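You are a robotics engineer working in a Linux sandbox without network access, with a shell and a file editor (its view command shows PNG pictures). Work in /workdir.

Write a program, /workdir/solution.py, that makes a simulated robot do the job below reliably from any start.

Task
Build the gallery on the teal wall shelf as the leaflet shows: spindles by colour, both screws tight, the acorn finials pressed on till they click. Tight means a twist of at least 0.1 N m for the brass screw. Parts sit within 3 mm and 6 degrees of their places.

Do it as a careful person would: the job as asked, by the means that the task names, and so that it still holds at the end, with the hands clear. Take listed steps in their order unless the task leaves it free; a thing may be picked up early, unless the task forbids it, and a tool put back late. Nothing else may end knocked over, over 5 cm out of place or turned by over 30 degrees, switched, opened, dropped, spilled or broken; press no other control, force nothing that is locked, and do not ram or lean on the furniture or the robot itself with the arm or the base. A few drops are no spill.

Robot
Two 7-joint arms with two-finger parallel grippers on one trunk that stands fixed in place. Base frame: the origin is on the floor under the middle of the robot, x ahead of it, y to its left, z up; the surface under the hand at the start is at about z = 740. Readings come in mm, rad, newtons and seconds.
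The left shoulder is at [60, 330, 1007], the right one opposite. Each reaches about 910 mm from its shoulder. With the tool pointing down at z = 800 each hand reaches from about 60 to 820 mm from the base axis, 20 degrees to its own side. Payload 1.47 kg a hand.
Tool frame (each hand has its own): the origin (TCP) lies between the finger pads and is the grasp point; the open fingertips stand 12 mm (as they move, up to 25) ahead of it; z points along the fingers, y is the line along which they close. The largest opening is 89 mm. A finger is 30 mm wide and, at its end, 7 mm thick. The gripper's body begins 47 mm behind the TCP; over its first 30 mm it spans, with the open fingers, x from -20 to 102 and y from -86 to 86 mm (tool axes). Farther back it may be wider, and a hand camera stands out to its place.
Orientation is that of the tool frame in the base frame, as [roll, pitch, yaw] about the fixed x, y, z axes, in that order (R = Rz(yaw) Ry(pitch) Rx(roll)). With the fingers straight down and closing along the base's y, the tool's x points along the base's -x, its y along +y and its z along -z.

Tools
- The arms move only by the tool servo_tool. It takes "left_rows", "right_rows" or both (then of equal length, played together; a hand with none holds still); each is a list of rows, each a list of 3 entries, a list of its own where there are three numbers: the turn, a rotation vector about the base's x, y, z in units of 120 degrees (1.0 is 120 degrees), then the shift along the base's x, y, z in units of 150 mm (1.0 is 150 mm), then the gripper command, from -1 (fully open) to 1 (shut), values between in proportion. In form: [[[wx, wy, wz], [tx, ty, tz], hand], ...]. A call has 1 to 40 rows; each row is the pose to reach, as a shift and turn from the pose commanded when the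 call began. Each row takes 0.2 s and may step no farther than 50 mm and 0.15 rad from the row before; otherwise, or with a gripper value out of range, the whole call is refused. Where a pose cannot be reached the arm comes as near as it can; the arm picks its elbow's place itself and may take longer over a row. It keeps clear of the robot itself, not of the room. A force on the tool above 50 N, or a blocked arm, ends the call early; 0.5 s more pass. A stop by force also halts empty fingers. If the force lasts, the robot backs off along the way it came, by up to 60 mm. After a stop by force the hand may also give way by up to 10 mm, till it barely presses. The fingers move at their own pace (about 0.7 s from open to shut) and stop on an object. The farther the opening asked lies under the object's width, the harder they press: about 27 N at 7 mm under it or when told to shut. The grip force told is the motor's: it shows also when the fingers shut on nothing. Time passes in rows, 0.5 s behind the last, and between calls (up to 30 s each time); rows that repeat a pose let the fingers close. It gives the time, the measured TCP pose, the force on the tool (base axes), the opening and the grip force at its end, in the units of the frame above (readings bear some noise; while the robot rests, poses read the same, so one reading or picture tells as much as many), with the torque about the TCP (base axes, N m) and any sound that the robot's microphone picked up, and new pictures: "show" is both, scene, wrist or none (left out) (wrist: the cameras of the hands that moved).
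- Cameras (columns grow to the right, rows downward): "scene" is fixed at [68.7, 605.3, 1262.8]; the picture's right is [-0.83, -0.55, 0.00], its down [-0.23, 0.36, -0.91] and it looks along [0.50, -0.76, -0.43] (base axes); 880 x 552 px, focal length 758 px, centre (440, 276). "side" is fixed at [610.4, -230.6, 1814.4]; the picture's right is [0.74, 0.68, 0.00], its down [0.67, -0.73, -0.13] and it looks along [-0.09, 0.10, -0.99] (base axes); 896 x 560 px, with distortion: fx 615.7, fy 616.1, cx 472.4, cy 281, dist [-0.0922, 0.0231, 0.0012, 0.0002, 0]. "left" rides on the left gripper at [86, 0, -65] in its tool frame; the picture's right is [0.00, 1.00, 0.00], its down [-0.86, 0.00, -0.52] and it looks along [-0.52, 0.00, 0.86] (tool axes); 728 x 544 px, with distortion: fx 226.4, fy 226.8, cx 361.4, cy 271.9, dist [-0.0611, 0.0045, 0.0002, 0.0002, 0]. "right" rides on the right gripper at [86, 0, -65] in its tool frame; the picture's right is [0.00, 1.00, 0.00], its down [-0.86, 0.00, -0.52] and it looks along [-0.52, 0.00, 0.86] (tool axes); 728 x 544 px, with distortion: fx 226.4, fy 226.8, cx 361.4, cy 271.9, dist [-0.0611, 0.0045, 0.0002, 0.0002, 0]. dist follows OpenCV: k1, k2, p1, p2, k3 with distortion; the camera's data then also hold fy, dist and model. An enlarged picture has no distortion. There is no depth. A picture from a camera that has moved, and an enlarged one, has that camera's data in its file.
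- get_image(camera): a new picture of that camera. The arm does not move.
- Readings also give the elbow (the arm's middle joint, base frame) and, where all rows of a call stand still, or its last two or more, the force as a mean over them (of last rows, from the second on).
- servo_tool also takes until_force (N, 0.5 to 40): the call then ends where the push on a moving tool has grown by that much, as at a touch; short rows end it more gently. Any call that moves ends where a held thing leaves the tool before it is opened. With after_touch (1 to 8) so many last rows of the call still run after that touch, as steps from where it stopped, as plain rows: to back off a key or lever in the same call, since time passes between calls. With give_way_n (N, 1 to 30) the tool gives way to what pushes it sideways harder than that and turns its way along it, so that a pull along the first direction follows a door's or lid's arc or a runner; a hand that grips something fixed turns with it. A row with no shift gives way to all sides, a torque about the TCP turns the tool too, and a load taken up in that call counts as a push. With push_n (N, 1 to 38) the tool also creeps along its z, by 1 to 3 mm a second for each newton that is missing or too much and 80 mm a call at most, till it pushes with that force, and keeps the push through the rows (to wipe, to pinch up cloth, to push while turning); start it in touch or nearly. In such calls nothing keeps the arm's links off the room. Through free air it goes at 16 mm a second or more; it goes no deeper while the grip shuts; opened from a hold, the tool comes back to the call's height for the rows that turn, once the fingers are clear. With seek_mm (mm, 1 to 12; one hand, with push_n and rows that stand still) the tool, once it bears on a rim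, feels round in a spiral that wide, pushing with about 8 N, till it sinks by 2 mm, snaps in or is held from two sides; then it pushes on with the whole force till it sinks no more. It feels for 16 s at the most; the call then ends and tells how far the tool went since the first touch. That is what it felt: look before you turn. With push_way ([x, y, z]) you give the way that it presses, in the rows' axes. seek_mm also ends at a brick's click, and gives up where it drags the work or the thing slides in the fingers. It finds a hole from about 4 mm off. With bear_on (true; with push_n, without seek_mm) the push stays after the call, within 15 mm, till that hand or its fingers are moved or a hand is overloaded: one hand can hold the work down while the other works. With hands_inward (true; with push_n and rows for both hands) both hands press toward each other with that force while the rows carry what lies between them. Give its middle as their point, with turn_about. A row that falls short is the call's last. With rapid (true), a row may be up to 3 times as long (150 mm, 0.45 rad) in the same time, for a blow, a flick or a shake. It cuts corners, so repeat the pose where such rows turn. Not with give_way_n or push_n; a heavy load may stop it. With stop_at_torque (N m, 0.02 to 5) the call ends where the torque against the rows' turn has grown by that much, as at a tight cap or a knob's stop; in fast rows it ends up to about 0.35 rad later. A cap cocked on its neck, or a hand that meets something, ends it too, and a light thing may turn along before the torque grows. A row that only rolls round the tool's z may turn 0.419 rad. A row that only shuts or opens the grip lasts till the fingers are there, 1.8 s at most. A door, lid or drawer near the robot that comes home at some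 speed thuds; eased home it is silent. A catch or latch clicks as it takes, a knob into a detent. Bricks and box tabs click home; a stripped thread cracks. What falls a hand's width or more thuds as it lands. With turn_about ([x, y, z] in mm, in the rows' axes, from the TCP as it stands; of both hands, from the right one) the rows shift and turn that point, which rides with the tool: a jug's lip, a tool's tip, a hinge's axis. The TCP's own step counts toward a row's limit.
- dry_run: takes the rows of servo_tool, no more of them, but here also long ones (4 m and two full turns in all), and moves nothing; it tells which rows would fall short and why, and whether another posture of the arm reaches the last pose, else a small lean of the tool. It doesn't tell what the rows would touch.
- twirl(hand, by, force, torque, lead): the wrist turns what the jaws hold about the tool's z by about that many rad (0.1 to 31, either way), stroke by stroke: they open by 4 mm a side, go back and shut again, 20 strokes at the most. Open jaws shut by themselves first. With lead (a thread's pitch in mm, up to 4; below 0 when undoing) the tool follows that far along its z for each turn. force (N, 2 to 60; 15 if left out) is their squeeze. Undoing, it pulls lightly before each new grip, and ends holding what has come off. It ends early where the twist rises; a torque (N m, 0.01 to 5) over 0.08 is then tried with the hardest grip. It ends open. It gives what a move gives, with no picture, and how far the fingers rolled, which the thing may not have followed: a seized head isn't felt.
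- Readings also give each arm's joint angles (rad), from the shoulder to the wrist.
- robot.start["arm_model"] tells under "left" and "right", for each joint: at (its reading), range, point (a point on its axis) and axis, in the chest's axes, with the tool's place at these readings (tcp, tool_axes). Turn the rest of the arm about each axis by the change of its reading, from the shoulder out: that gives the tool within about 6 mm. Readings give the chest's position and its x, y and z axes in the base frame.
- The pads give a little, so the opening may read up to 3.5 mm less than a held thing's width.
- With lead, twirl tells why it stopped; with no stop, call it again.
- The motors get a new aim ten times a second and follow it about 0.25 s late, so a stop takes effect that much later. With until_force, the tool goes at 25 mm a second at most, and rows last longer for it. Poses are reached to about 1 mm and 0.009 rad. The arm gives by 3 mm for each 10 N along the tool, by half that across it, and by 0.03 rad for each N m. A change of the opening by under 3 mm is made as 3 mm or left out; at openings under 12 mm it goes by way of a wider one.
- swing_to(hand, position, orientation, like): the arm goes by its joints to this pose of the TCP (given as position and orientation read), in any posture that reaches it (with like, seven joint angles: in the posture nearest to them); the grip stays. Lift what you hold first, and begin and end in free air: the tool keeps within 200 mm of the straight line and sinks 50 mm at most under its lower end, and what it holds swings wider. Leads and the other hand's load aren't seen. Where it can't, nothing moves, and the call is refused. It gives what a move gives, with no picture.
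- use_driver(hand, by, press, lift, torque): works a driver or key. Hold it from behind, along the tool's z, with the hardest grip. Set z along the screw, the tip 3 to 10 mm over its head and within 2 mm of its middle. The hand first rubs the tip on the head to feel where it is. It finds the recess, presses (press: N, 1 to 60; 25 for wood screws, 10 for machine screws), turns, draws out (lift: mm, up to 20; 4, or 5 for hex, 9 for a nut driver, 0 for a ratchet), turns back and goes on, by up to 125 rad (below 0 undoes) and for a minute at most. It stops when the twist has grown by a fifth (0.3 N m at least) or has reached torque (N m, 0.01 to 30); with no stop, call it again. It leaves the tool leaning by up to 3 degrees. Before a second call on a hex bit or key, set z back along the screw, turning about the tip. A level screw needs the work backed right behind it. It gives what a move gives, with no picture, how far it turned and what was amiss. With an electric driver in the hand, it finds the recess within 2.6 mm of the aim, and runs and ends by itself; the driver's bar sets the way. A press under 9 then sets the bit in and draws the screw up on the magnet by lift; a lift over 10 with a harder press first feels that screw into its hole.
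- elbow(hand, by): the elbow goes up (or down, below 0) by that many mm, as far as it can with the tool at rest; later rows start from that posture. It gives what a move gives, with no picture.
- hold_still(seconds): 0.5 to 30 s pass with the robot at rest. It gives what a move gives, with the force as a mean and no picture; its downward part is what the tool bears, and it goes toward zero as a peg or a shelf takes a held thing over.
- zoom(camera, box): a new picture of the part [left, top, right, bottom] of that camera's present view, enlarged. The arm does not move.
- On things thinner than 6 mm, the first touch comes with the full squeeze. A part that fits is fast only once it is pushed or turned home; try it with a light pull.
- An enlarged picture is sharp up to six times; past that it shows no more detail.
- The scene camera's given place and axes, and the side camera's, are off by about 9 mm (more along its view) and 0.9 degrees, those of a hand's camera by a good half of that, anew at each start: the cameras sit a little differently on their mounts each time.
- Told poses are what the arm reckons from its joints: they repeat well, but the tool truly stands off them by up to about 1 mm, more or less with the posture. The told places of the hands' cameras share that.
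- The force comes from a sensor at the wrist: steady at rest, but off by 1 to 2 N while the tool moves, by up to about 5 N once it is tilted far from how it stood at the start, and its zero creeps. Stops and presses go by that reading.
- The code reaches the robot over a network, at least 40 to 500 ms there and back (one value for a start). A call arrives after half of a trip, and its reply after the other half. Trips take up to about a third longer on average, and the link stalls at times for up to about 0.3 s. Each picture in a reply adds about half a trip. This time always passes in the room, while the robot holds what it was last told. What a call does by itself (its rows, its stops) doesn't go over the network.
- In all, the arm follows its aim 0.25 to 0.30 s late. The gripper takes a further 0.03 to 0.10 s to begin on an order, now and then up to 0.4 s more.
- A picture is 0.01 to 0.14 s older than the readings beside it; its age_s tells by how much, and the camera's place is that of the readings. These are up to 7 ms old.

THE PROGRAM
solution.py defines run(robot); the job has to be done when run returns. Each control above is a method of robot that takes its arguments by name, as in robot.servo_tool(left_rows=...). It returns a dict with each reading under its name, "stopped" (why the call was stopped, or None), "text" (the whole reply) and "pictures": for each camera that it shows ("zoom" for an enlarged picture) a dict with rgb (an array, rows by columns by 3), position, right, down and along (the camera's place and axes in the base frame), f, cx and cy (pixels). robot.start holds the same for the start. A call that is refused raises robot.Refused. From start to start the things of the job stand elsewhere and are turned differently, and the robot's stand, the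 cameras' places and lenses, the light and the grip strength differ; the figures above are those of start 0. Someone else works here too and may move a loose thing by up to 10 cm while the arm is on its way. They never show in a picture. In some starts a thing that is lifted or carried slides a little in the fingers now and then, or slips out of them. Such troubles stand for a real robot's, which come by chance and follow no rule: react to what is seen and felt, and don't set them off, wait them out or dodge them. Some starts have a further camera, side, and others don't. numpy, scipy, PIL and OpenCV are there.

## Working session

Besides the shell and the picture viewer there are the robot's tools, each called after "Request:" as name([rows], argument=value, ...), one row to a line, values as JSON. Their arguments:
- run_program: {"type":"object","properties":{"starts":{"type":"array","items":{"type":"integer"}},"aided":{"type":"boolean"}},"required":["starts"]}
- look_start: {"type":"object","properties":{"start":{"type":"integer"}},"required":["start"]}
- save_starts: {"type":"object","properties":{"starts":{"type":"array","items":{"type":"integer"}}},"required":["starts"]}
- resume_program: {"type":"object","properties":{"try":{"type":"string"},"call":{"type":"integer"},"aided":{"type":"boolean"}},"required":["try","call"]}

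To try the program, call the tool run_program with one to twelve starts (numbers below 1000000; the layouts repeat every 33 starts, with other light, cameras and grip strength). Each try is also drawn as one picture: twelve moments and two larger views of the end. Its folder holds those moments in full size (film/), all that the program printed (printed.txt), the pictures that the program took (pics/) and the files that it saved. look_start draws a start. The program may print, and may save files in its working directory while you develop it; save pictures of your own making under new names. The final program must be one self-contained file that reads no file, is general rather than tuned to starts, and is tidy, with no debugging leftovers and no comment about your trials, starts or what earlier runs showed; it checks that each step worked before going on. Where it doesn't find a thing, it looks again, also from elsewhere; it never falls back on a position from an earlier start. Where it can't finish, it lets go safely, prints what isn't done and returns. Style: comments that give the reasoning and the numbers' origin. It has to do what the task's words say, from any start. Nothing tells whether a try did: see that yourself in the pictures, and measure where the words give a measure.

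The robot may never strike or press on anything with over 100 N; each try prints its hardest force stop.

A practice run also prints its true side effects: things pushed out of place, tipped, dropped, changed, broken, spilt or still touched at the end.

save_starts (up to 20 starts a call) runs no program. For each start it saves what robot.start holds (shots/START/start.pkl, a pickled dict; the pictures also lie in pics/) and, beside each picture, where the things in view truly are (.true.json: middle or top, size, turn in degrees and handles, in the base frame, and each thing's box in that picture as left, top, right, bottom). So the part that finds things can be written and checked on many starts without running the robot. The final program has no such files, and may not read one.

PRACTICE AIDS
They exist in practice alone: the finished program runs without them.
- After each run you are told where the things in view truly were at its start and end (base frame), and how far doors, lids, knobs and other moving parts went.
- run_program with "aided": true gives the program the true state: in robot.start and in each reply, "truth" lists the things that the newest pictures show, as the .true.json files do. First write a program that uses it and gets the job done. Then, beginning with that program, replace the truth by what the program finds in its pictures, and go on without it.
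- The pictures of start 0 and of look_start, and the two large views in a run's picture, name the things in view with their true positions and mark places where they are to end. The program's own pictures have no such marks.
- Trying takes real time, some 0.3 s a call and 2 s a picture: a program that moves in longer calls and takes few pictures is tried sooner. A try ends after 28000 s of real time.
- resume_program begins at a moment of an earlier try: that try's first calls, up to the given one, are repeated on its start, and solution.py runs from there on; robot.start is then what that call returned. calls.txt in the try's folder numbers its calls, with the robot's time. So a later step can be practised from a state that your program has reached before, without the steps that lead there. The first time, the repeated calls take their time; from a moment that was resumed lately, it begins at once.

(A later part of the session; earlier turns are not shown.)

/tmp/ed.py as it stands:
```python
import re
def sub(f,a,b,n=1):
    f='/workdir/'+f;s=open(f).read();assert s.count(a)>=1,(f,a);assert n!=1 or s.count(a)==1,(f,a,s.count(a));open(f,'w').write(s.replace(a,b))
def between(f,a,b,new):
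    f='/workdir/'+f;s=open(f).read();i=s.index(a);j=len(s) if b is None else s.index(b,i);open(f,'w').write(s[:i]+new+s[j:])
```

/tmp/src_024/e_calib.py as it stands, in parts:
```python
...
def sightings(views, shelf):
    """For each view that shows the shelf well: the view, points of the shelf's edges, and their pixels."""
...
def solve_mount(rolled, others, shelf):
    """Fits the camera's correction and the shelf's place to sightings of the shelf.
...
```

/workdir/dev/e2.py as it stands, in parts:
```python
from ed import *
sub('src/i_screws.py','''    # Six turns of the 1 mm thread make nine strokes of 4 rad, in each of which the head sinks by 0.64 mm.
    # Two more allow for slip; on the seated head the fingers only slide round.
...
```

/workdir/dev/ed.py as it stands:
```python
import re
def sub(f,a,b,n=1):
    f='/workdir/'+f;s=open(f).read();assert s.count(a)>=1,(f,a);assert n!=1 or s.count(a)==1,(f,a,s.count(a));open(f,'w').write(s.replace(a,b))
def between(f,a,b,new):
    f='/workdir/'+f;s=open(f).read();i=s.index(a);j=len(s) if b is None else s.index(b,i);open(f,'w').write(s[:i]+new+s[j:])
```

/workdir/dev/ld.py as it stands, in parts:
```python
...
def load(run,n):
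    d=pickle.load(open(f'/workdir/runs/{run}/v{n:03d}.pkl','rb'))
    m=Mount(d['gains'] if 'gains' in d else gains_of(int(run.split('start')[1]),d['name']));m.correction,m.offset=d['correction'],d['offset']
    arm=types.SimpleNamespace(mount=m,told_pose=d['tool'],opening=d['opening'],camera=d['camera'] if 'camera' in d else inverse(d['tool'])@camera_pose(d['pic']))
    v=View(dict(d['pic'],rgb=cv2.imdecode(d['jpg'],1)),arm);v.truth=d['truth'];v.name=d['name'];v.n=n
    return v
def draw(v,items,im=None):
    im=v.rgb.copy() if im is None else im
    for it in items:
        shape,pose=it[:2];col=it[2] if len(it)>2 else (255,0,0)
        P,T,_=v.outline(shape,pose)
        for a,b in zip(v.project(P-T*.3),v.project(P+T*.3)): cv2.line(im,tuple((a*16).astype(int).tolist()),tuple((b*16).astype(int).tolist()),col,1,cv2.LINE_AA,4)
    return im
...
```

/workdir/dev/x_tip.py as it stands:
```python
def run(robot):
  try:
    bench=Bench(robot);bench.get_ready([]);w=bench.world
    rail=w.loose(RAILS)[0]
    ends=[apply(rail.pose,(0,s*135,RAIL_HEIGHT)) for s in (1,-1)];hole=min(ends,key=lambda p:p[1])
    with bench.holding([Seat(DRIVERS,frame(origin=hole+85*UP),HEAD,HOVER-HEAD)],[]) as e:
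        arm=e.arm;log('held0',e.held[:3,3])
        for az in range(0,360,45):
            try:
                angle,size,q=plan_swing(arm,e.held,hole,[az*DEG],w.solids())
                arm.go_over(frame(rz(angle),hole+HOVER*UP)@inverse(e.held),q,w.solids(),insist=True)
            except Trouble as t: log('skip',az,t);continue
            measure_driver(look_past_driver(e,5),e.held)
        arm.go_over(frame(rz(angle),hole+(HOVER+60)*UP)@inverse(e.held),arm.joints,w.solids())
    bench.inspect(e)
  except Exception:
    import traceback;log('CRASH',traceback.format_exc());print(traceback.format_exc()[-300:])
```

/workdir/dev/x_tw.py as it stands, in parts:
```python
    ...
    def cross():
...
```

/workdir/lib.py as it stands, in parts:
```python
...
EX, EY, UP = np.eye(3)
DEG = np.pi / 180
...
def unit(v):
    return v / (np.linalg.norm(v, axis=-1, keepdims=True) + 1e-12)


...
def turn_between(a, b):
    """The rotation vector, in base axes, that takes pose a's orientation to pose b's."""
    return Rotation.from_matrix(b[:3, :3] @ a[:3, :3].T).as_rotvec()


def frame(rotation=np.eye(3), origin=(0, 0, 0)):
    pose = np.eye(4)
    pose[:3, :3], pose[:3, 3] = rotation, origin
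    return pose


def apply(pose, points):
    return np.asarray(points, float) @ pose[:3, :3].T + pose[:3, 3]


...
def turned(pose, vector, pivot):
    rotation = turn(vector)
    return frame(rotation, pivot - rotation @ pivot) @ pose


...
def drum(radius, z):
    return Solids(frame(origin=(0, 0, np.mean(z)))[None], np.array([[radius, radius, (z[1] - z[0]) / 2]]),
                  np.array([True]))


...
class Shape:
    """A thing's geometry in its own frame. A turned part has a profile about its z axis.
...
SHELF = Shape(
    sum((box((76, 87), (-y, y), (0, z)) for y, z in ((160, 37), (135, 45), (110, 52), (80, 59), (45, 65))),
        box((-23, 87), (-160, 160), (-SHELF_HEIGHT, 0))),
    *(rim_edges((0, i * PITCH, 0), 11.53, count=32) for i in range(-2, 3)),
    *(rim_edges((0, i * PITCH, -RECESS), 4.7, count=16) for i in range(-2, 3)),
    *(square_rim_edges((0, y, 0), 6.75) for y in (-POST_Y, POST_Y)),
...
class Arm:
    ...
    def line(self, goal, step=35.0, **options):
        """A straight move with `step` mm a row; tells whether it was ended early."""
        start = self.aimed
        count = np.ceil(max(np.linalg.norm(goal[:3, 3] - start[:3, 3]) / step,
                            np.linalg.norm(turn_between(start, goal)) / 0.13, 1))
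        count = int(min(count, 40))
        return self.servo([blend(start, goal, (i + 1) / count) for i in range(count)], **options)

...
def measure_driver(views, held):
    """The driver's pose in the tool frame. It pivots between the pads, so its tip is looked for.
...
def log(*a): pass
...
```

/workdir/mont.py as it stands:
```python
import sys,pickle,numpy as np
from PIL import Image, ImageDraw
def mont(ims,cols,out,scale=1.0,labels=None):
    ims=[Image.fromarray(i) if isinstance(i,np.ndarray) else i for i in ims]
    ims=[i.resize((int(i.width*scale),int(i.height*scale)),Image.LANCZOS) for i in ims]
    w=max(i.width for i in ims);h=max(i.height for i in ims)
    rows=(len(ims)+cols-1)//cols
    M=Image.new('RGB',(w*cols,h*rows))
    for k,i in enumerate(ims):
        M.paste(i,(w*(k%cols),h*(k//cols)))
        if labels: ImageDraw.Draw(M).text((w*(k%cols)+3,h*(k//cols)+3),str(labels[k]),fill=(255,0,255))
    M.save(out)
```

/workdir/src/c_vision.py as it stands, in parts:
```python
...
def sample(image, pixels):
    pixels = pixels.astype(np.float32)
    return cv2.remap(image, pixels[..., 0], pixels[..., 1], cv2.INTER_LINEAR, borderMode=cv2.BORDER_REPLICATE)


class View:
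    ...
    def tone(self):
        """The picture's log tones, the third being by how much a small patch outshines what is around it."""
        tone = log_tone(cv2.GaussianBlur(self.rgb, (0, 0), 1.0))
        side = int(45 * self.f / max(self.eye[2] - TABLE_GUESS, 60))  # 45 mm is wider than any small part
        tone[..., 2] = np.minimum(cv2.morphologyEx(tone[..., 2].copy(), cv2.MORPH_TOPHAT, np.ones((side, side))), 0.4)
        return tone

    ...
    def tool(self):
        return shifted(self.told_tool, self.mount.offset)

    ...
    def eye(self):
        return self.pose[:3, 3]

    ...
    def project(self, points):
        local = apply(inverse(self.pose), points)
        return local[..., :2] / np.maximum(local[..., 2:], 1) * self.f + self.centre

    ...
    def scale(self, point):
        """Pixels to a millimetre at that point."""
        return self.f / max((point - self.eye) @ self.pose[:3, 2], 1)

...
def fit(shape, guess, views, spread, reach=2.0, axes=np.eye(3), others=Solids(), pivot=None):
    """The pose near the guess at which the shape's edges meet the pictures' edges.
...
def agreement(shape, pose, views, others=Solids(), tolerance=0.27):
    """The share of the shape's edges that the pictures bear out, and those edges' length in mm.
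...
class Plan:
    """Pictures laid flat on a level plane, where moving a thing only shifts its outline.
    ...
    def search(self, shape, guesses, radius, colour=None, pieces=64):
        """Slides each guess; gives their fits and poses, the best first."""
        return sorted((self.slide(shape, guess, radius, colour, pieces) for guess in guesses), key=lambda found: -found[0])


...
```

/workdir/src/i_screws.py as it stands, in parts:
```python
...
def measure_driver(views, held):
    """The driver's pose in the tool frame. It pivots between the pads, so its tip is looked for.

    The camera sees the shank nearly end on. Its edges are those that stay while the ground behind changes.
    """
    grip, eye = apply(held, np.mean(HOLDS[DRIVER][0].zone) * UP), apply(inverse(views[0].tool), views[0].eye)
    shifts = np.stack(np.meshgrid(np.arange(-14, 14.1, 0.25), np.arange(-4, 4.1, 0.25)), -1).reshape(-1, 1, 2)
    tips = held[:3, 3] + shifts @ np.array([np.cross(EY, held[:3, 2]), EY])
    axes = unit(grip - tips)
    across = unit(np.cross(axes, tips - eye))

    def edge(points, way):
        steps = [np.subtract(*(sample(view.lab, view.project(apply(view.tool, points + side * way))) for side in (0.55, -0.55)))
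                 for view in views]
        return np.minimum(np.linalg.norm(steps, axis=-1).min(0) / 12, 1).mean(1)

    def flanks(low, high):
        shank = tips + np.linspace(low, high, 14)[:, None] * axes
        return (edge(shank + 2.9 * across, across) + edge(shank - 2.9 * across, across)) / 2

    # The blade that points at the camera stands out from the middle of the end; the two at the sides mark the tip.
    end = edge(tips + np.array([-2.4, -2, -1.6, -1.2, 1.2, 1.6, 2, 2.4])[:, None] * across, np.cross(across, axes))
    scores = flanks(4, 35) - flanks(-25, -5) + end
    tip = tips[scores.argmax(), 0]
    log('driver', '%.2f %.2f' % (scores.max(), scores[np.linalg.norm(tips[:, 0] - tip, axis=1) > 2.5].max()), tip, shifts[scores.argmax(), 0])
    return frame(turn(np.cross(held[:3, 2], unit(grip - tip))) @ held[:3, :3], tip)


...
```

```bash
cd /workdir; for s in 35 36 39 43 45 47 49; do echo == $s; grep -E "held0|\] driver |skip|inspect screwd" runs/025_start$s/log.txt | cut -c14-110; done; for s in 34 51 38; do echo == $s; grep -v -E "^\[[^]]*\]    " runs/025_start$s/log.txt | grep -v "view " | head -12 | cut -c1-170; done
```

```text
== 35
inspect screwdriver [ 773.98 -262.75  762.71] [-0.01 -1.    0.06] [  0.99 466.21   1.  ] moved [-
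held0 [-149.97    0.     53.61]
driver 1.48 0.74 [-149.36    0.5    56.03] [-2.5  0.5]
driver 1.05 0.52 [-149.36    0.     56.03] [-2.5  0. ]
driver 1.84 0.89 [-149.42    0.     55.79] [-2.25  0.  ]
driver 1.89 0.76 [-149.42    0.5    55.79] [-2.25  0.5 ]
skip 180 the arm has no room to swing the screwdriver
skip 225 the arm has no room to swing the screwdriver
skip 270 the arm has no room to swing the screwdriver
driver 1.94 0.91 [-149.42    0.5    55.79] [-2.25  0.5 ]
inspect screwdriver [ 774.4  -262.59  762.7 ] [-0.   -1.    0.06] [  0.99 466.47   1.  ] moved [-
== 36
inspect screwdriver [ 722.71 -263.72  761.28] [-0.01 -1.    0.06] [  0.96 466.21   1.  ] moved [-
held0 [-149.5    0.    50.9]
driver 1.78 0.75 [-148.93   -0.25   53.07] [-2.25 -0.25]
driver 1.04 0.86 [-148.81   -0.25   53.56] [-2.75 -0.25]
driver 1.19 0.79 [-148.93   -0.25   53.07] [-2.25 -0.25]
driver 1.52 0.94 [-149.06   -0.5    52.59] [-1.75 -0.5 ]
skip 180 the arm has no room to swing the screwdriver
skip 225 the arm has no room to swing the screwdriver
skip 270 the arm has no room to swing the screwdriver
driver 1.48 0.76 [-148.93   -0.25   53.07] [-2.25 -0.25]
inspect screwdriver [ 723.33 -263.72  761.05] [ 0.   -1.    0.05] [  0.95 467.58   1.  ] moved [-
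== 39
inspect screwdriver [ 773.12 -212.57  761.65] [-0.01 -1.    0.07] [  0.99 466.01   1.  ] moved [ 
held0 [-150.67    0.     53.17]
driver 1.67 0.77 [-150.18   -0.5    55.11] [-2.  -0.5]
driver 0.81 0.56 [-150.06    0.     55.6 ] [-2.5  0. ]
driver 0.87 0.59 [-150.24   -0.25   54.87] [-1.75 -0.25]
skip 135 the arm has no room to swing the screwdriver
skip 180 the arm has no room to swing the screwdriver
skip 225 the arm has no room to swing the screwdriver
skip 270 the arm has no room to swing the screwdriver
driver 1.87 0.82 [-149.44    0.     58.02] [-5.  0.]
inspect screwdriver [ 772.5  -214.16  761.19] [-0.02 -1.    0.05] [  1.   467.57   1.  ] moved [-
== 43
inspect screwdriver [ 773.58 -362.53  761.91] [-0.   -1.    0.06] [  1.   465.28   1.  ] moved [ 
held0 [-144.34    0.     73.34]
driver 1.33 1.06 [-143.43   -0.5    75.67] [-2.5 -0.5]
driver 0.97 0.95 [-139.36    2.     86.16] [-13.75   2.  ]
driver 1.05 0.99 [-143.34   -0.25   75.9 ] [-2.75 -0.25]
skip 135 the arm has no room to swing the screwdriver
skip 180 the arm has no room to swing the screwdriver
skip 225 the arm has no room to swing the screwdriver
driver 1.17 0.74 [-141.44    0.5    80.8 ] [-8.   0.5]
driver 1.72 0.65 [-141.35    0.5    81.03] [-8.25  0.5 ]
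inspect screwdriver [ 772.24 -363.26  761.81] [-0.01 -1.    0.06] [  0.98 466.43   1.  ] moved [-
== 45
inspect screwdriver [ 773.74 -312.92  762.22] [-0.   -1.    0.06] [  1.   466.46   1.  ] moved [ 
held0 [-150.2     0.     56.25]
driver 1.79 0.80 [-149.59    0.25   58.68] [-2.5   0.25]
driver 1.75 0.94 [-149.77    0.5    57.95] [-1.75  0.5 ]
driver 1.49 0.73 [-149.83    0.25   57.71] [-1.5   0.25]
skip 135 the arm has no room to swing the screwdriver
skip 180 the arm has no room to swing the screwdriver
skip 225 the arm has no room to swing the screwdriver
skip 270 the arm has no room to swing the screwdriver
driver 1.72 0.90 [-149.83    0.75   57.71] [-1.5   0.75]
inspect screwdriver [ 771.73 -313.23  759.93] [-0.02 -1.    0.06] [  0.99 465.91   1.  ] moved [-
== 47
inspect screwdriver [ 723.01 -362.12  761.54] [-0.01 -1.    0.07] [  0.97 465.33   1.  ] moved [ 
held0 [-149.74    0.     51.36]
driver 1.46 0.58 [-149.42   -1.75   52.57] [-1.25 -1.75]
driver 1.26 0.63 [-149.23   -1.     53.29] [-2. -1.]
driver 1.34 0.55 [-149.23   -1.     53.29] [-2. -1.]
driver 1.61 0.71 [-149.36   -0.75   52.81] [-1.5  -0.75]
skip 180 the arm has no room to swing the screwdriver
skip 225 the arm has no room to swing the screwdriver
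driver 1.18 0.70 [-149.16   -0.5    53.53] [-2.25 -0.5 ]
driver 1.46 0.82 [-149.23   -0.25   53.29] [-2.   -0.25]
inspect screwdriver [ 721.74 -362.05  761.82] [-0.01 -1.    0.07] [  0.97 465.62   1.  ] moved [-
== 49
inspect screwdriver [ 723.88 -412.03  762.33] [-0.   -1.    0.06] [  0.98 463.07   1.  ] moved [-
held0 [-143.58    0.     69.76]
driver 1.08 1.06 [-142.85   -1.     71.63] [-2. -1.]
driver 0.98 0.97 [-139.13    1.75   81.17] [-12.25   1.75]
driver 1.03 1.01 [-142.85   -0.5    71.63] [-2.  -0.5]
driver 1.06 1.04 [-139.4    -4.     80.48] [-11.5  -4. ]
skip 180 the arm has no room to swing the screwdriver
driver 1.26 0.95 [-142.76    0.     71.86] [-2.25  0.  ]
driver 1.01 0.99 [-139.04    4.     81.41] [-12.5   4. ]
driver 1.34 1.02 [-142.76   -0.5    71.86] [-2.25 -0.5 ]
inspect screwdriver [ 723.55 -412.02  762.5 ] [ 0.   -1.    0.05] [  0.99 463.84   1.  ] moved [-
== 34
[ 77  151.5] inspect screwdriver [ 822.86 -263.51  761.85] [-0.01 -1.    0.06] [  0.97 463.     1.  ] moved [-0.27 -0.92 -0.3 ]
[ 77  151.5] plan right Hold 3.2 [ 817.85 -319.21  782.45] yaw -89 tilt -11 45 -> [ 595.13 -113.18  850.14] yaw -60 tilt 75
[ 81  162.4] approach [ 823.29 -263.36  761.6 ] [-0.   -1.    0.04] 0.9379396767061876 2.729632971635631
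[ 81  162.4] CRASH Traceback (most recent call last):
  File "solution.py", line 2687, in run
    with bench.holding([Seat(DRIVERS,frame(origin=hole+85*UP),HEAD,HOVER-HEAD)],[]) as e:
         ~~~~~~~~~~~~~^^^^^^^^^^^^^^^^^^^^^^^^^^^^^^^^^^^^^^^^^^^^^^^^^^^^^^^^^^^^^
    return next(self.gen)
  File "solution.py", line 2164, in holding
    errand = self.approach(errand.arm, thing, [seat for seat in seats if seat.kind is thing.kind], eye)
  File "solution.py", line 2107, in approach
== 51
[ 81  146.2] second look screw [ 757.2  -374.14  754.33] 2.6 -> screw [ 757.38 -373.6   754.32] [0.36 0.93 0.12] 2.4 [ 0.83 96.83  0.62]
[ 81  146.2] inspect screwdriver [ 823.9  -412.1   762.26] [-0.01 -1.    0.06] [  0.98 465.57   1.  ] moved [ 0.26 -0.73 -0.15]
[ 81  146.2] CRASH Traceback (most recent call last):
  File "solution.py", line 2687, in run
    with bench.holding([Seat(DRIVERS,frame(origin=hole+85*UP),HEAD,HOVER-HEAD)],[]) as e:
         ~~~~~~~~~~~~~^^^^^^^^^^^^^^^^^^^^^^^^^^^^^^^^^^^^^^^^^^^^^^^^^^^^^^^^^^^^^
    return next(self.gen)
  File "solution.py", line 2164, in holding
    errand = self.approach(errand.arm, thing, [seat for seat in seats if seat.kind is thing.kind], eye)
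  File "solution.py", line 2107, in approach
    raise Trouble(f"no grip on the {thing.kind.name} has room")
== 38
[ 52   80.4] CRASH Traceback (most recent call last):
  File "solution.py", line 2684, in run
    bench=Bench(robot);bench.get_ready([]);w=bench.world
                       ~~~~~~~~~~~~~~~^^^^
  File "solution.py", line 1926, in get_ready
    self.left.mount.offset = self.left.mount.offset + world.shelf[:3, 3] - calibrate(self.left, world.shelf)[:3, 3]
                                                                           ~~~~~~~~~^^^^^^^^^^^^^^^^^^^^^^^^
  File "solution.py", line 1216, in calibrate
    shelf = solve_mount(rolled, [], shelf)
  File "solution.py", line 1194, in solve_mount
    raise Trouble("the calibration does not fit its own pictures")
<run_path>.Trouble: the calibration does not fit its own pictures
```

```bash
cd /workdir/dev; cat > t_tip3.py <<'E'
from ld import *
from mont import mont
import re,sys
def pairs(run):
    txt=open(f'/workdir/runs/{run}/log.txt').read();out=[]
    h=np.array(re.search(r'picked \[([^]]*)\] \[([^]]*)\]',txt).groups()[0].split(),float)
    ax=unit(np.array(re.search(r'picked \[([^]]*)\] \[([^]]*)\]',txt).groups()[1].split(),float)*(1,0,1))
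    held=frame(np.stack([np.cross(EY,ax),EY,ax],1),h*(1,0,1))
    for m in re.finditer(r'\[ *(\d+) +[0-9.]+\] driver ',txt):
        n=int(re.search(r'\[ *%s +[0-9.]+\] view (\d+)'%m.group(1),txt).group(1))
        out.append((held,[load(run,n-1),load(run,n)]))
    return out
def crop(v,tip,mark=True,h=16,S=95):
    p=v.project(apply(v.tool,tip));sc=v.scale(apply(v.tool,tip));h=h*sc
    M=np.array([[S/h,0,S-p[0]*S/h],[0,S/h,S-p[1]*S/h]])
    im=cv2.warpAffine(v.rgb,M,(2*S,2*S),flags=cv2.INTER_CUBIC)
    if mark: cv2.line(im,(0,S),(30,S),(255,0,0),1);cv2.line(im,(S,2*S-20),(S,2*S),(255,0,0),1)
    return im
if __name__=='__main__':
  ims=[];lab=[]
  for run in sys.argv[1:]:
    for held,vs in pairs('025_start'+run)[:4]:
        tip=measure_driver(vs,held)[:3,3]
        for v in vs: ims.append(crop(v,tip));lab.append(f'{run} {(tip-held[:3,3])[2]:.1f}')
  mont(ims,8,'/workdir/pics/m.png',1,lab)
E
python3 t_tip3.py 35 39 43 49
```

```text
(no output)
```

View /workdir/pics/m.png

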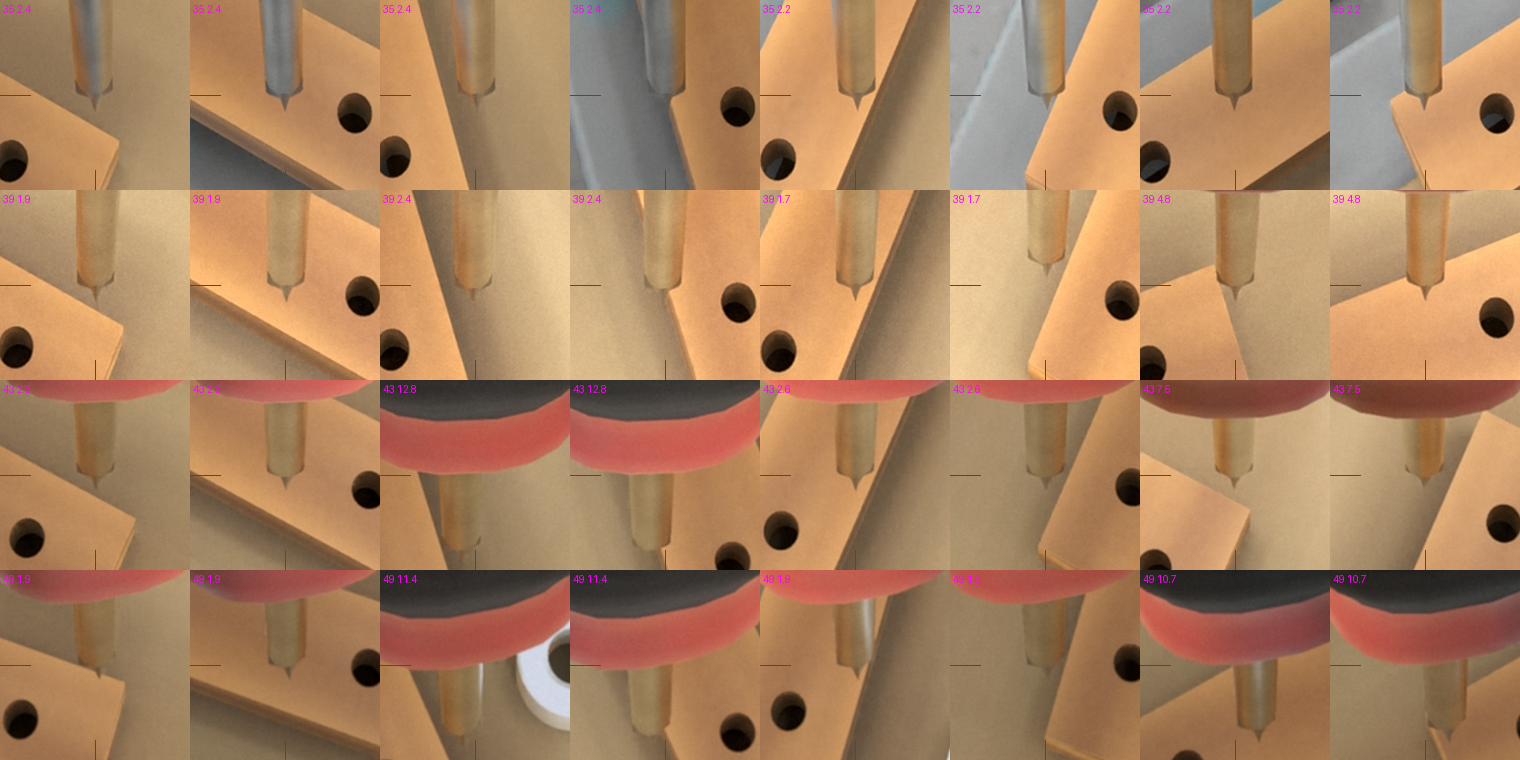

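```bash
cd /workdir/dev; cat > e4.py <<'E'
from ed import *
between('src/i_screws.py','    def edge(points, way):','    tip = tips[scores','''    def along(low, high):
        return tips + np.linspace(low, high, 14)[:, None] * axes

    def edge(points, way):
        a, b = (np.array([sample(view.lab, view.project(apply(view.tool, points + side * way))) for view in views])
                for side in (0.55, -0.55))
        return np.minimum(np.linalg.norm(a - b, axis=-1).min(0) / 12, 1).mean(1)

    def flanks(shank):
        return (edge(shank + 2.9 * across, across) + edge(shank - 2.9 * across, across)) / 2

    # The blade that points at the camera stands out from the middle of the end; the two at the sides mark the tip.
    end = edge(tips + np.array([-2.4, -2, -1.6, -1.2, 1.2, 1.6, 2, 2.4])[:, None] * across, np.cross(across, axes))
    # The handle's collar ends more sharply than the tip does, but nothing else is so red.
    red = np.min([sample(view.tone, view.project(apply(view.tool, along(-40, 20))))[..., 0] for view in views], 0) > 0.55
    scores = flanks(along(4, 35)) - flanks(along(-25, -5)) + end - red.any(1)
''')
E
python3 e4.py; cd ..; python3 build.py dev/hooks.py dev/x_tip.py; cd dev; cat > t_tip4.py <<'E'
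from t_tip3 import *
lib.log=lambda *a: print(a[1],a[3],end=' | ')
for run in '35 36 39 43 45 47 49'.split():
    print('\n',run,end=' ')
    for held,vs in pairs('025_start'+run): measure_driver(vs,held)
    v=vs[0];t=v.tone[...,0];print(np.percentile(t,[50,75,90,97]))
E
python3 t_tip4.py
```

```text
 35 1.48 0.74 [-2.5  0.5] | 1.06 0.52 [-2.5  0. ] | 1.84 0.90 [-2.25  0.  ] | 1.89 0.76 [-2.25  0.5 ] | 1.94 0.91 [-2.25  0.5 ] | [0.02 0.17 0.29 0.43]

 36 1.78 0.76 [-2.25 -0.25] | 1.03 0.86 [-2.75 -0.25] | 1.19 0.80 [-2.25 -0.25] | 1.53 0.94 [-1.75 -0.5 ] | 1.48 0.76 [-2.25 -0.25] | [0.15 0.18 0.28 0.38]

 39 1.67 0.76 [-2.  -0.5] | 0.82 0.56 [-2.5  0. ] | 0.87 0.59 [-1.75 -0.25] | 1.87 0.82 [-5.  0.] | [0.16 0.18 0.31 0.36]

 43 1.33 0.56 [-2.5 -0.5] | 0.68 0.45 [-2.5 -2. ] | 1.05 0.76 [-2.75 -0.25] | 1.16 0.74 [-8.   0.5] | 1.72 0.65 [-8.25  0.5 ] | [0.15 0.17 0.29 0.32]

 45 1.79 0.82 [-2.5   0.25] | 1.74 0.94 [-1.75  0.5 ] | 1.49 0.73 [-1.5   0.25] | 1.72 0.90 [-1.5   0.75] | [0.15 0.18 0.29 0.47]

 47 1.46 0.62 [-1.25 -1.5 ] | 1.25 0.62 [-2. -1.] | 1.34 0.55 [-2. -1.] | 1.61 0.71 [-1.5  -0.75] | 1.17 0.70 [-2.25 -0.75] | 1.46 0.82 [-2.   -0.25] | [0.15 0.17 0.28 0.39]

 49 1.08 0.49 [-2. -1.] | 0.86 0.65 [-2.25 -1.  ] | 1.03 0.55 [-2.  -0.5] | 1.04 0.53 [-1.75 -0.5 ] | 1.26 0.95 [-2.25  0.  ] | 1.02 0.99 [-12.5    3.75] | 1.33 1.02 [-2.25 -0.5 ] | [0.15 0.18 0.3  0.33]
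```

```bash
cd /workdir/dev; cat > t_tip5.py <<'E'
from t_tip3 import *
ims=[]
HANDLE=Shape(drum(13, (103, 130)) + drum(16.4, (130, 205.5)),profile=[(2.9, 103), (10, 104), (12.8, 107.5), (12.8, 114.8), (11.8, 123), (16.1, 148.5),(16.3, 185)])
for run in '35 36 39 43 45 47 49'.split():
    print('\n',run,end=' ')
    for k,(held,vs) in enumerate(pairs('025_start'+run)):
        tip=measure_driver(vs,held)[:3,3];v=vs[0]
        pose=v.tool@held;grip=apply(pose,155*UP)
        axes=np.stack([np.cross(v.tool[:3,1],pose[:3,2]),v.tool[:3,1],pose[:3,2]],1)
        p=fit(HANDLE,pose,[v],(0.3,0.2,0.1,0.01,0.08,0.001),3,axes=axes,pivot=grip)
        d=(p[:3,3]-apply(v.tool,tip))@axes
        print('%.1f %.1f (%.2f)'%(d[0],d[1],agreement(HANDLE,p,[v])[0]),end=' | ')
        if k==1 and run in('35','43','49','39'): ims.append(draw(v,[(HANDLE,p,(0,255,0))]))
mont(ims,2,'/workdir/pics/m.png',1)
E
python3 t_tip5.py
```

```text
 35 -1.8 -1.9 (0.58) | -1.7 -1.8 (0.60) | -1.5 -1.4 (0.56) | 0.7 -0.5 (0.60) | -1.3 -2.1 (0.60) | 
 36 -2.7 -1.7 (0.71) | -2.8 -1.8 (0.72) | -2.1 -1.5 (0.66) | -2.0 -0.8 (0.78) | -0.1 -0.8 (0.74) | 
 39 -1.7 -0.5 (0.62) | -1.5 -0.1 (0.64) | -2.0 0.3 (0.65) | -1.2 -1.7 (0.71) | 
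 43 -2.8 -1.8 (0.75) | -3.4 4.3 (0.67) | -3.1 2.3 (0.70) | -4.6 -2.0 (0.57) | -4.6 -0.8 (0.56) | 
 45 1.1 -0.5 (0.51) | 12.0 0.3 (0.43) | 9.7 0.9 (0.56) | 9.0 -0.4 (0.55) | 
 47 -4.2 -1.1 (0.67) | -3.8 -1.5 (0.73) | -4.1 -1.4 (0.67) | -4.7 -1.7 (0.75) | -3.6 -1.6 (0.69) | -4.2 -1.7 (0.67) | 
 49 -3.3 -4.0 (0.71) | -3.1 -3.9 (0.70) | -2.8 -3.6 (0.77) | -3.5 -4.2 (0.73) | -3.3 -4.8 (0.67) | 6.9 -8.4 (0.74) | -3.5 -4.5 (0.68) | 
```

View /workdir/pics/m.png

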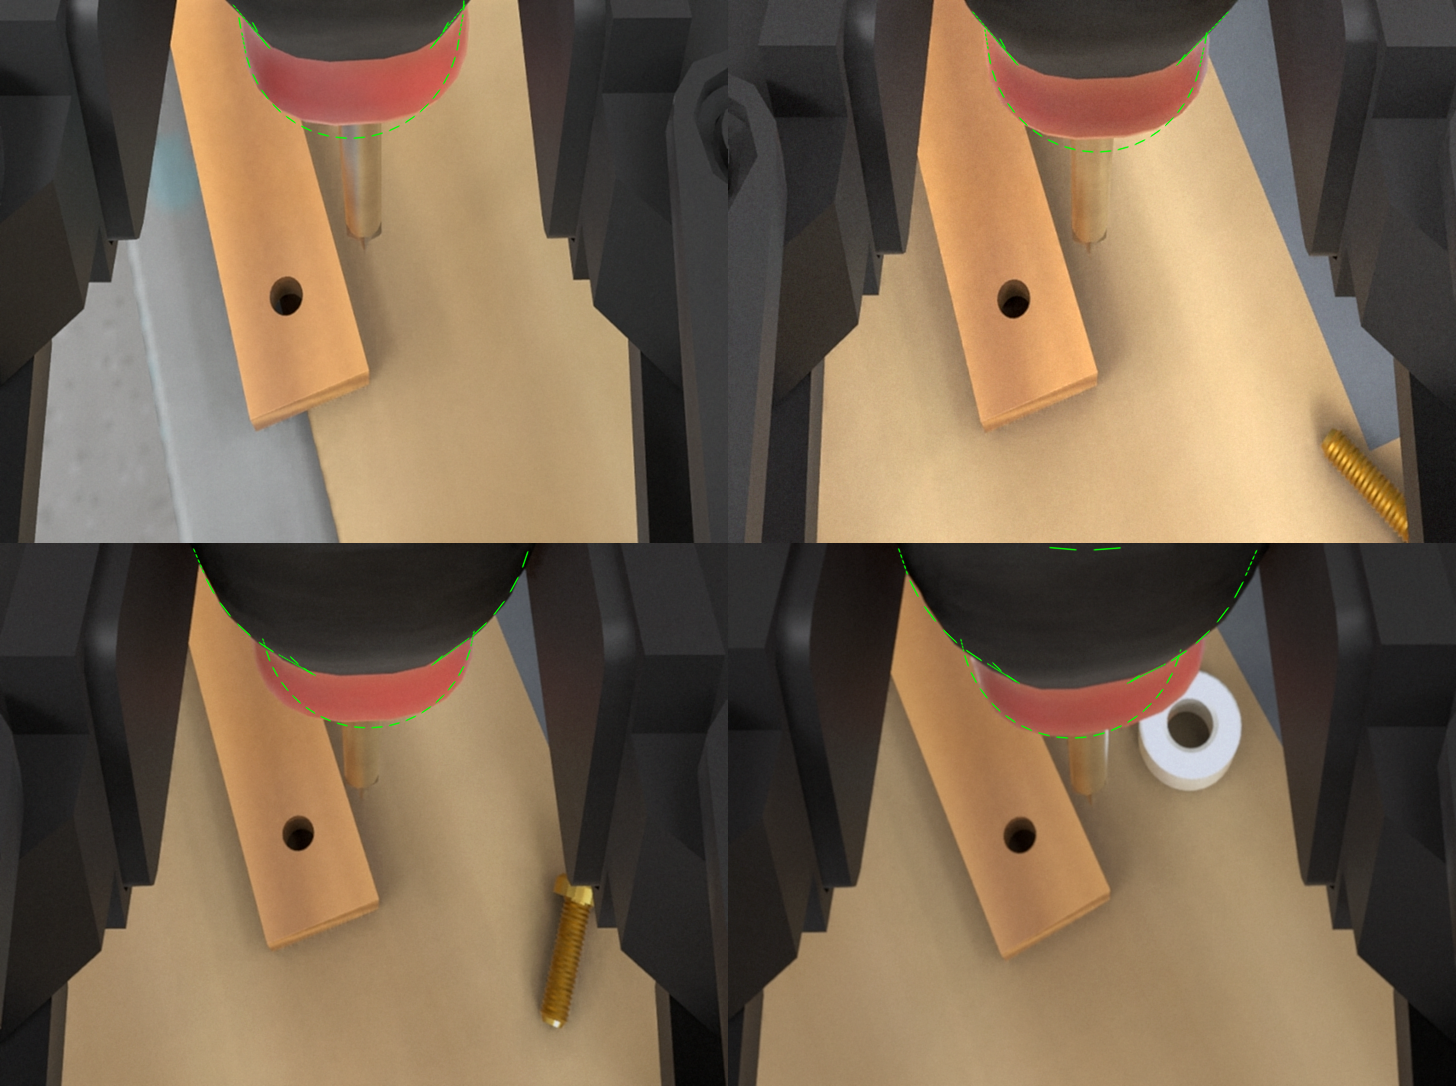

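```bash
cd /workdir/dev; cat > e5.py <<'E'
from ed import *
between('src/i_screws.py','    red = np.min([sample(view.tone','    tip = tips[scores','''    band = np.hstack([along(-40, 22) + side * across for side in (-2.5, 2.5)])
    red = np.min([sample(view.tone, view.project(apply(view.tool, band)))[..., 0] for view in views], 0).max(1) > 0.5
    scores = flanks(along(4, 35)) - flanks(along(-25, -5)) + end - red - np.abs(shifts[:, 0]) @ (0.015, 0.07)
''')
E
python3 e5.py; cd ..; python3 build.py dev/hooks.py dev/x_tip.py; cd dev; python3 t_tip4.py; cat ../src/e_calib.py | sed -n 40,133p; grep -E "calib|mount|resid" ../runs/025_start38/log.txt | head
```

```text
 35 1.41 0.61 [-2.5  0.5] | 1.02 0.44 [-2.5  0. ] | 1.81 0.72 [-2.25  0.  ] | 1.82 0.63 [-2.25  0.5 ] | 1.87 0.79 [-2.25 -0.25] | [0.02 0.17 0.29 0.43]

 36 1.72 0.76 [-2.25 -0.25] | 0.97 0.72 [-2.75 -0.25] | 1.14 0.79 [-2.25 -0.25] | 1.47 0.79 [-1.75 -0.5 ] | 1.43 0.59 [-2.25 -0.25] | [0.15 0.18 0.28 0.38]

 39 1.61 0.70 [-2.  -0.5] | 0.78 0.36 [-2.5  0. ] | 0.82 0.49 [-1.75 -0.25] | 1.80 0.69 [-5.  0.] | [0.16 0.18 0.31 0.36]

 43 1.26 0.54 [-2.5 -0.5] | 0.56 0.34 [-2.75 -0.75] | 0.99 0.74 [-2.75 -0.25] | 1.02 0.41 [-8.    0.25] | 1.56 0.53 [-8.25  0.5 ] | [0.15 0.17 0.29 0.32]

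 45 1.74 0.82 [-2.5   0.25] | 1.68 0.89 [-1.75  0.5 ] | 1.45 0.47 [-1.5   0.25] | 1.65 0.69 [-1.5   0.75] | [0.15 0.18 0.29 0.47]

 47 1.35 0.64 [-2. -1.] | 1.15 0.50 [-2. -1.] | 1.24 0.45 [-2.   -0.75] | 1.53 0.59 [-1.5  -0.75] | 1.10 0.49 [-2.25 -0.5 ] | 1.41 0.52 [-2.   -0.25] | [0.15 0.17 0.28 0.39]

 49 0.99 0.40 [-2.   -0.75] | 0.76 0.38 [-2.25 -1.  ] | 0.97 0.44 [-1.75 -0.5 ] | 0.99 0.44 [-1.75 -0.25] | 1.22 0.55 [-2.25  0.  ] | 0.68 0.45 [-1.75 -0.25] | 1.26 0.52 [-2.25 -0.5 ] | [0.15 0.18 0.3  0.33]
            return pose, q
    raise Trouble(f"the shelf is out of the {arm.name} hand's reach")


def fingertip_height(pose, opening):
    """The height of the fingers' lowest point, for one pose or many."""
    x, y, z, height = np.moveaxis(pose[..., 2, :], -1, 0)
    sideways = (FINGER_HALF_WIDTH - FINGER_CORNER) * np.abs(x) + (opening / 2 + 7) * np.abs(y)
    return height + (finger_tip(opening) - FINGER_CORNER) * z - FINGER_CORNER - sideways


def sightings(views, shelf):
    """For each view that shows the shelf well: the view, points of the shelf's edges, and their pixels."""
    pivot, found = shelf[:3, 3], []
    guesses = [turned(shelf, twist * UP, pivot) @ frame(origin=(0, 0, lift))
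               for twist in np.arange(-3, 3.1, 1) * DEG for lift in (-7, 0, 7)]
    for view in views:
        _, pose = Plan([view], pivot, 270, 1.2).search(SHELF, guesses, 35, pieces=200)[0]
        for reach in (4, 2):
            pose = fit(SHELF, pose, [view], (10, 10, 10, 0.03, 0.03, 0.03), reach)
        share, length = agreement(SHELF, pose, [view])
        if share > 0.6 and length > 400:
            points = view.outline(SHELF, pose)[0][::5]
            found.append((view, apply(inverse(pose), points), view.project(points)))
    return found


def solve_mount(rolled, others, shelf):
    """Fits the camera's correction and the shelf's place to sightings of the shelf.

    The `rolled` ones differ by a roll of the hand only, so they share the arm's error. They leave
    two things open: the camera's place along the tool, which the shelf's given height settles, and
    its turn about the tool, which the `others` settle; each of those has an error of its own.
    """
    mount, pivot = rolled[0][0].mount, shelf[:3, 3]
    spread = np.r_[6, 6, 6, 0.012, 0.012, 0.012, 20, 20, 0.05, np.tile([0.7, 0.7, 0.7, 0.002, 0.002, 0.002], len(others))]

    def misfit(state):
        x = state * spread
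        mount.correction = frame(turn(x[3:6]), x[:3])
        errors = np.vstack([np.zeros((len(rolled), 6)), x[9:].reshape(-1, 6)])
        pose, parts = placed(x), [state]
        for (view, points, pixels), error in zip(rolled + others, errors):
            seen = view.project(apply(shifted(turned(pose, error[3:], view.eye), error[:3]), points))
            parts.append((seen - pixels).ravel() * 4 / np.sqrt(len(points)))  # a whole fit is good to 1/4 px
        return np.concatenate(parts)

    def placed(x):
        return shifted(turned(shelf, x[8] * UP, pivot), np.r_[x[6:8], 0])

    state = least_squares(misfit, np.zeros(len(spread))).x
    if np.sum(misfit(state) ** 2) > 400:
        raise Trouble("the calibration does not fit its own pictures")
    return placed(state * spread)


def calibrate(arm, shelf):
    """Calibrates a hand's camera on the shelf and gives the shelf's pose as this arm reckons it.

    Rolling the last joint alone swings the camera round the tool's axis and leaves the rest of the
    arm, and so its error, as it is. A touch with the fingertips adds the height.
    """
    ground = unknown_ground(shelf[2, 3] + 75)
    nearer_end = np.sign((arm.shoulder - shelf[:3, 3]) @ shelf[:3, 1])
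    _, q = leaning_pose(arm, apply(shelf, (10, 66 * nearer_end, 0)), 150, ground)
    rolls, views = [-2.3, -0.77, 0.77, 2.3], []
    for roll in rolls[::1 if arm.joints[6] < 0 else -1]:
        q = np.r_[q[:6], roll]
        pose = arm.forward(q)[0]
        arm.swing(q) if views else arm.travel(pose, q, ground, margin=5)
        views.append(arm.look(apply(shelf, SHELF.points * (1.3, 1.15, 1))))
    rolled = sightings(views, shelf)
    if len(rolled) < 3:
        raise Trouble("the shelf was not seen well enough to calibrate on it")
    shelf = solve_mount(rolled, [], shelf)

    # Between the holes and the backboard the top face is flat, and no loose part can stand there.
    arm.grip = 20.0
    pose, q = leaning_pose(arm, apply(shelf, (28, 66 * nearer_end, 0)), 25, Solids())
    pose = shifted(pose, (shelf[2, 3] - fingertip_height(pose, arm.grip)) * UP)
    high, q = arm.raised(pose, q, pose[2, 3] + 110)
    arm.travel(high, q, ground, margin=5)
    arm.move(shifted(pose, 14 * UP))
    if not arm.line(shifted(pose, -14 * UP), 3, until_force=3):
        raise Trouble("the fingertips did not find the shelf's top")
    shelf = shifted(shelf, (fingertip_height(arm.pose, arm.opening) - shelf[2, 3]) * UP)
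    arm.grip = FULL_OPENING
    arm.move(high)

    views = []
    for end in (-0.6 * nearer_end, nearer_end):
        arm.look_from_above(apply(shelf, (-20, 150 * end, 0)), 270, ground)
        views.append(arm.look(apply(shelf, SHELF.points * (1.2, 1.1, 1))))
    return solve_mount(rolled, sightings(views, shelf), shelf)
    self.left.mount.offset = self.left.mount.offset + world.shelf[:3, 3] - calibrate(self.left, world.shelf)[:3, 3]
  File "solution.py", line 1216, in calibrate
    shelf = solve_mount(rolled, [], shelf)
  File "solution.py", line 1194, in solve_mount
    raise Trouble("the calibration does not fit its own pictures")
<run_path>.Trouble: the calibration does not fit its own pictures
```

```bash
cd /workdir/dev; sed -n 1,38p ../src/e_calib.py; grep -E "view " ../runs/025_start38/log.txt | tr '\n' ' '; cat > t_c38.py <<'E'
from ld import *
from mont import mont
vs=[load('025_start38',n) for n in range(11,15)]
m=vs[0].mount
for v in vs: v.mount=m
m.correction=np.eye(4)
shelf=frame(origin=(558,-77,769))
ims=[]
S=sightings(vs,shelf)
pivot=shelf[:3,3]
guesses = [turned(shelf, twist * UP, pivot) @ frame(origin=(0, 0, lift)) for twist in np.arange(-3, 3.1, 1) * DEG for lift in (-7, 0, 7)]
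for view in vs:
        _, pose = Plan([view], pivot, 270, 1.2).search(SHELF, guesses, 35, pieces=200)[0]
        for reach in (4, 2):
            pose = fit(SHELF, pose, [view], (10, 10, 10, 0.03, 0.03, 0.03), reach)
        print(agreement(SHELF, pose, [view]),pose[:3,3],turn_between(shelf,pose)/DEG);ims.append(draw(view,[(SHELF,pose)]))
try: print(solve_mount(S,[],shelf))
except Trouble as e: print(e)
mont(ims,2,'/workdir/pics/m.png',1)
E
python3 t_c38.py
```

```text
# ---------------------------------------------------------------------------------------------
# Finding the shelf and calibrating on it
# ---------------------------------------------------------------------------------------------

TEAL = (-0.73, 0.07, 0.0), (0.25, 0.2, 1.5)


def unknown_ground(top=TABLE_GUESS + 120):
    """Stands in for the table and all that is on it while nothing has been seen yet."""
    return box((250, 1500), (-1500, 1500), (top - 200, top))


def find_shelf(view):
    """A first pose of the shelf: the largest teal patch, then the best place for its edges there."""
    height = TABLE_GUESS + BOARD_THICKNESS + SHELF_HEIGHT
    plan = Plan([view], (view.eye[0] + 100, view.eye[1], height), 500, 4)
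    patches = blobs(plan.likeness(TEAL) > 0.2)
    if not patches or len(patches[0]) * plan.step ** 2 < 15000:  # its top face is 35000 square mm
        raise Trouble("nothing teal is seen that could be the shelf")
    (x, y), (a, b), angle = cv2.minAreaRect(plan.grid[tuple(patches[0].T)][:, :2].astype(np.float32))
    plan = Plan([view], (x, y, height), 290, 1.5)
    guesses = [frame(rz(angle * DEG + (a > b) * np.pi / 2 + flip + twist), (x, y, height)) @ frame(origin=(-32, 0, 0))
               for flip in (0, np.pi) for twist in np.arange(-6, 6.1, 1) * DEG]
    score, pose = plan.search(SHELF, guesses, 60, pieces=200)[0]
    if score < 0.25:
        raise Trouble("the shelf's outline is not seen")
    return pose


def leaning_pose(arm, tip, back, solids):
    """The most upright pose, and its posture, whose z axis points at `tip` from `back` mm away."""
    yaw = azimuth(tip - arm.shoulder)
    for tilt in np.arange(0, 41, 5) * DEG:
        axes = tool_axes(yaw, tilt)
        pose = frame(axes, tip - back * axes[:, 2])
        q, _ = arm.posture(pose)
[  4   10.3] view 0 right f 194 [  7   16.4] view 1 right f 322 [ 10   20.5] view 2 right f 370 [ 13   24.6] view 3 right f 286 [ 16   28.8] view 4 right f 336 [ 23   41.6] view 5 right f 366 [ 26   45.4] view 6 right f 406 [ 29   48.7] view 7 right f 444 [ 32   52.1] view 8 right f 446 [ 35   56.0] view 9 right f 446 [ 38   59.5] view 10 right f 446 [ 43   67.9] view 11 left f 328 [ 46   72.0] view 12 left f 346 [ 49   76.3] view 13 left f 287 [ 52   80.4] view 14 left f 331 (np.float64(0.9869951873190248), np.float64(953.9649548237422)) [562.33 -72.17 784.25] [0.09 0.1  0.14]
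(np.float64(0.9994116642937552), np.float64(961.5519419725046)) [564.21 -81.82 783.96] [ 0.19 -0.04  0.14]
(np.float64(0.7293388908451516), np.float64(914.318989391248)) [551.3  -81.85 775.16] [ 2.43 -1.4  -0.63]
(np.float64(0.6794192897492577), np.float64(1003.1356159923289)) [553.2  -73.35 775.96] [2.48 1.05 0.73]
the calibration does not fit its own pictures
```

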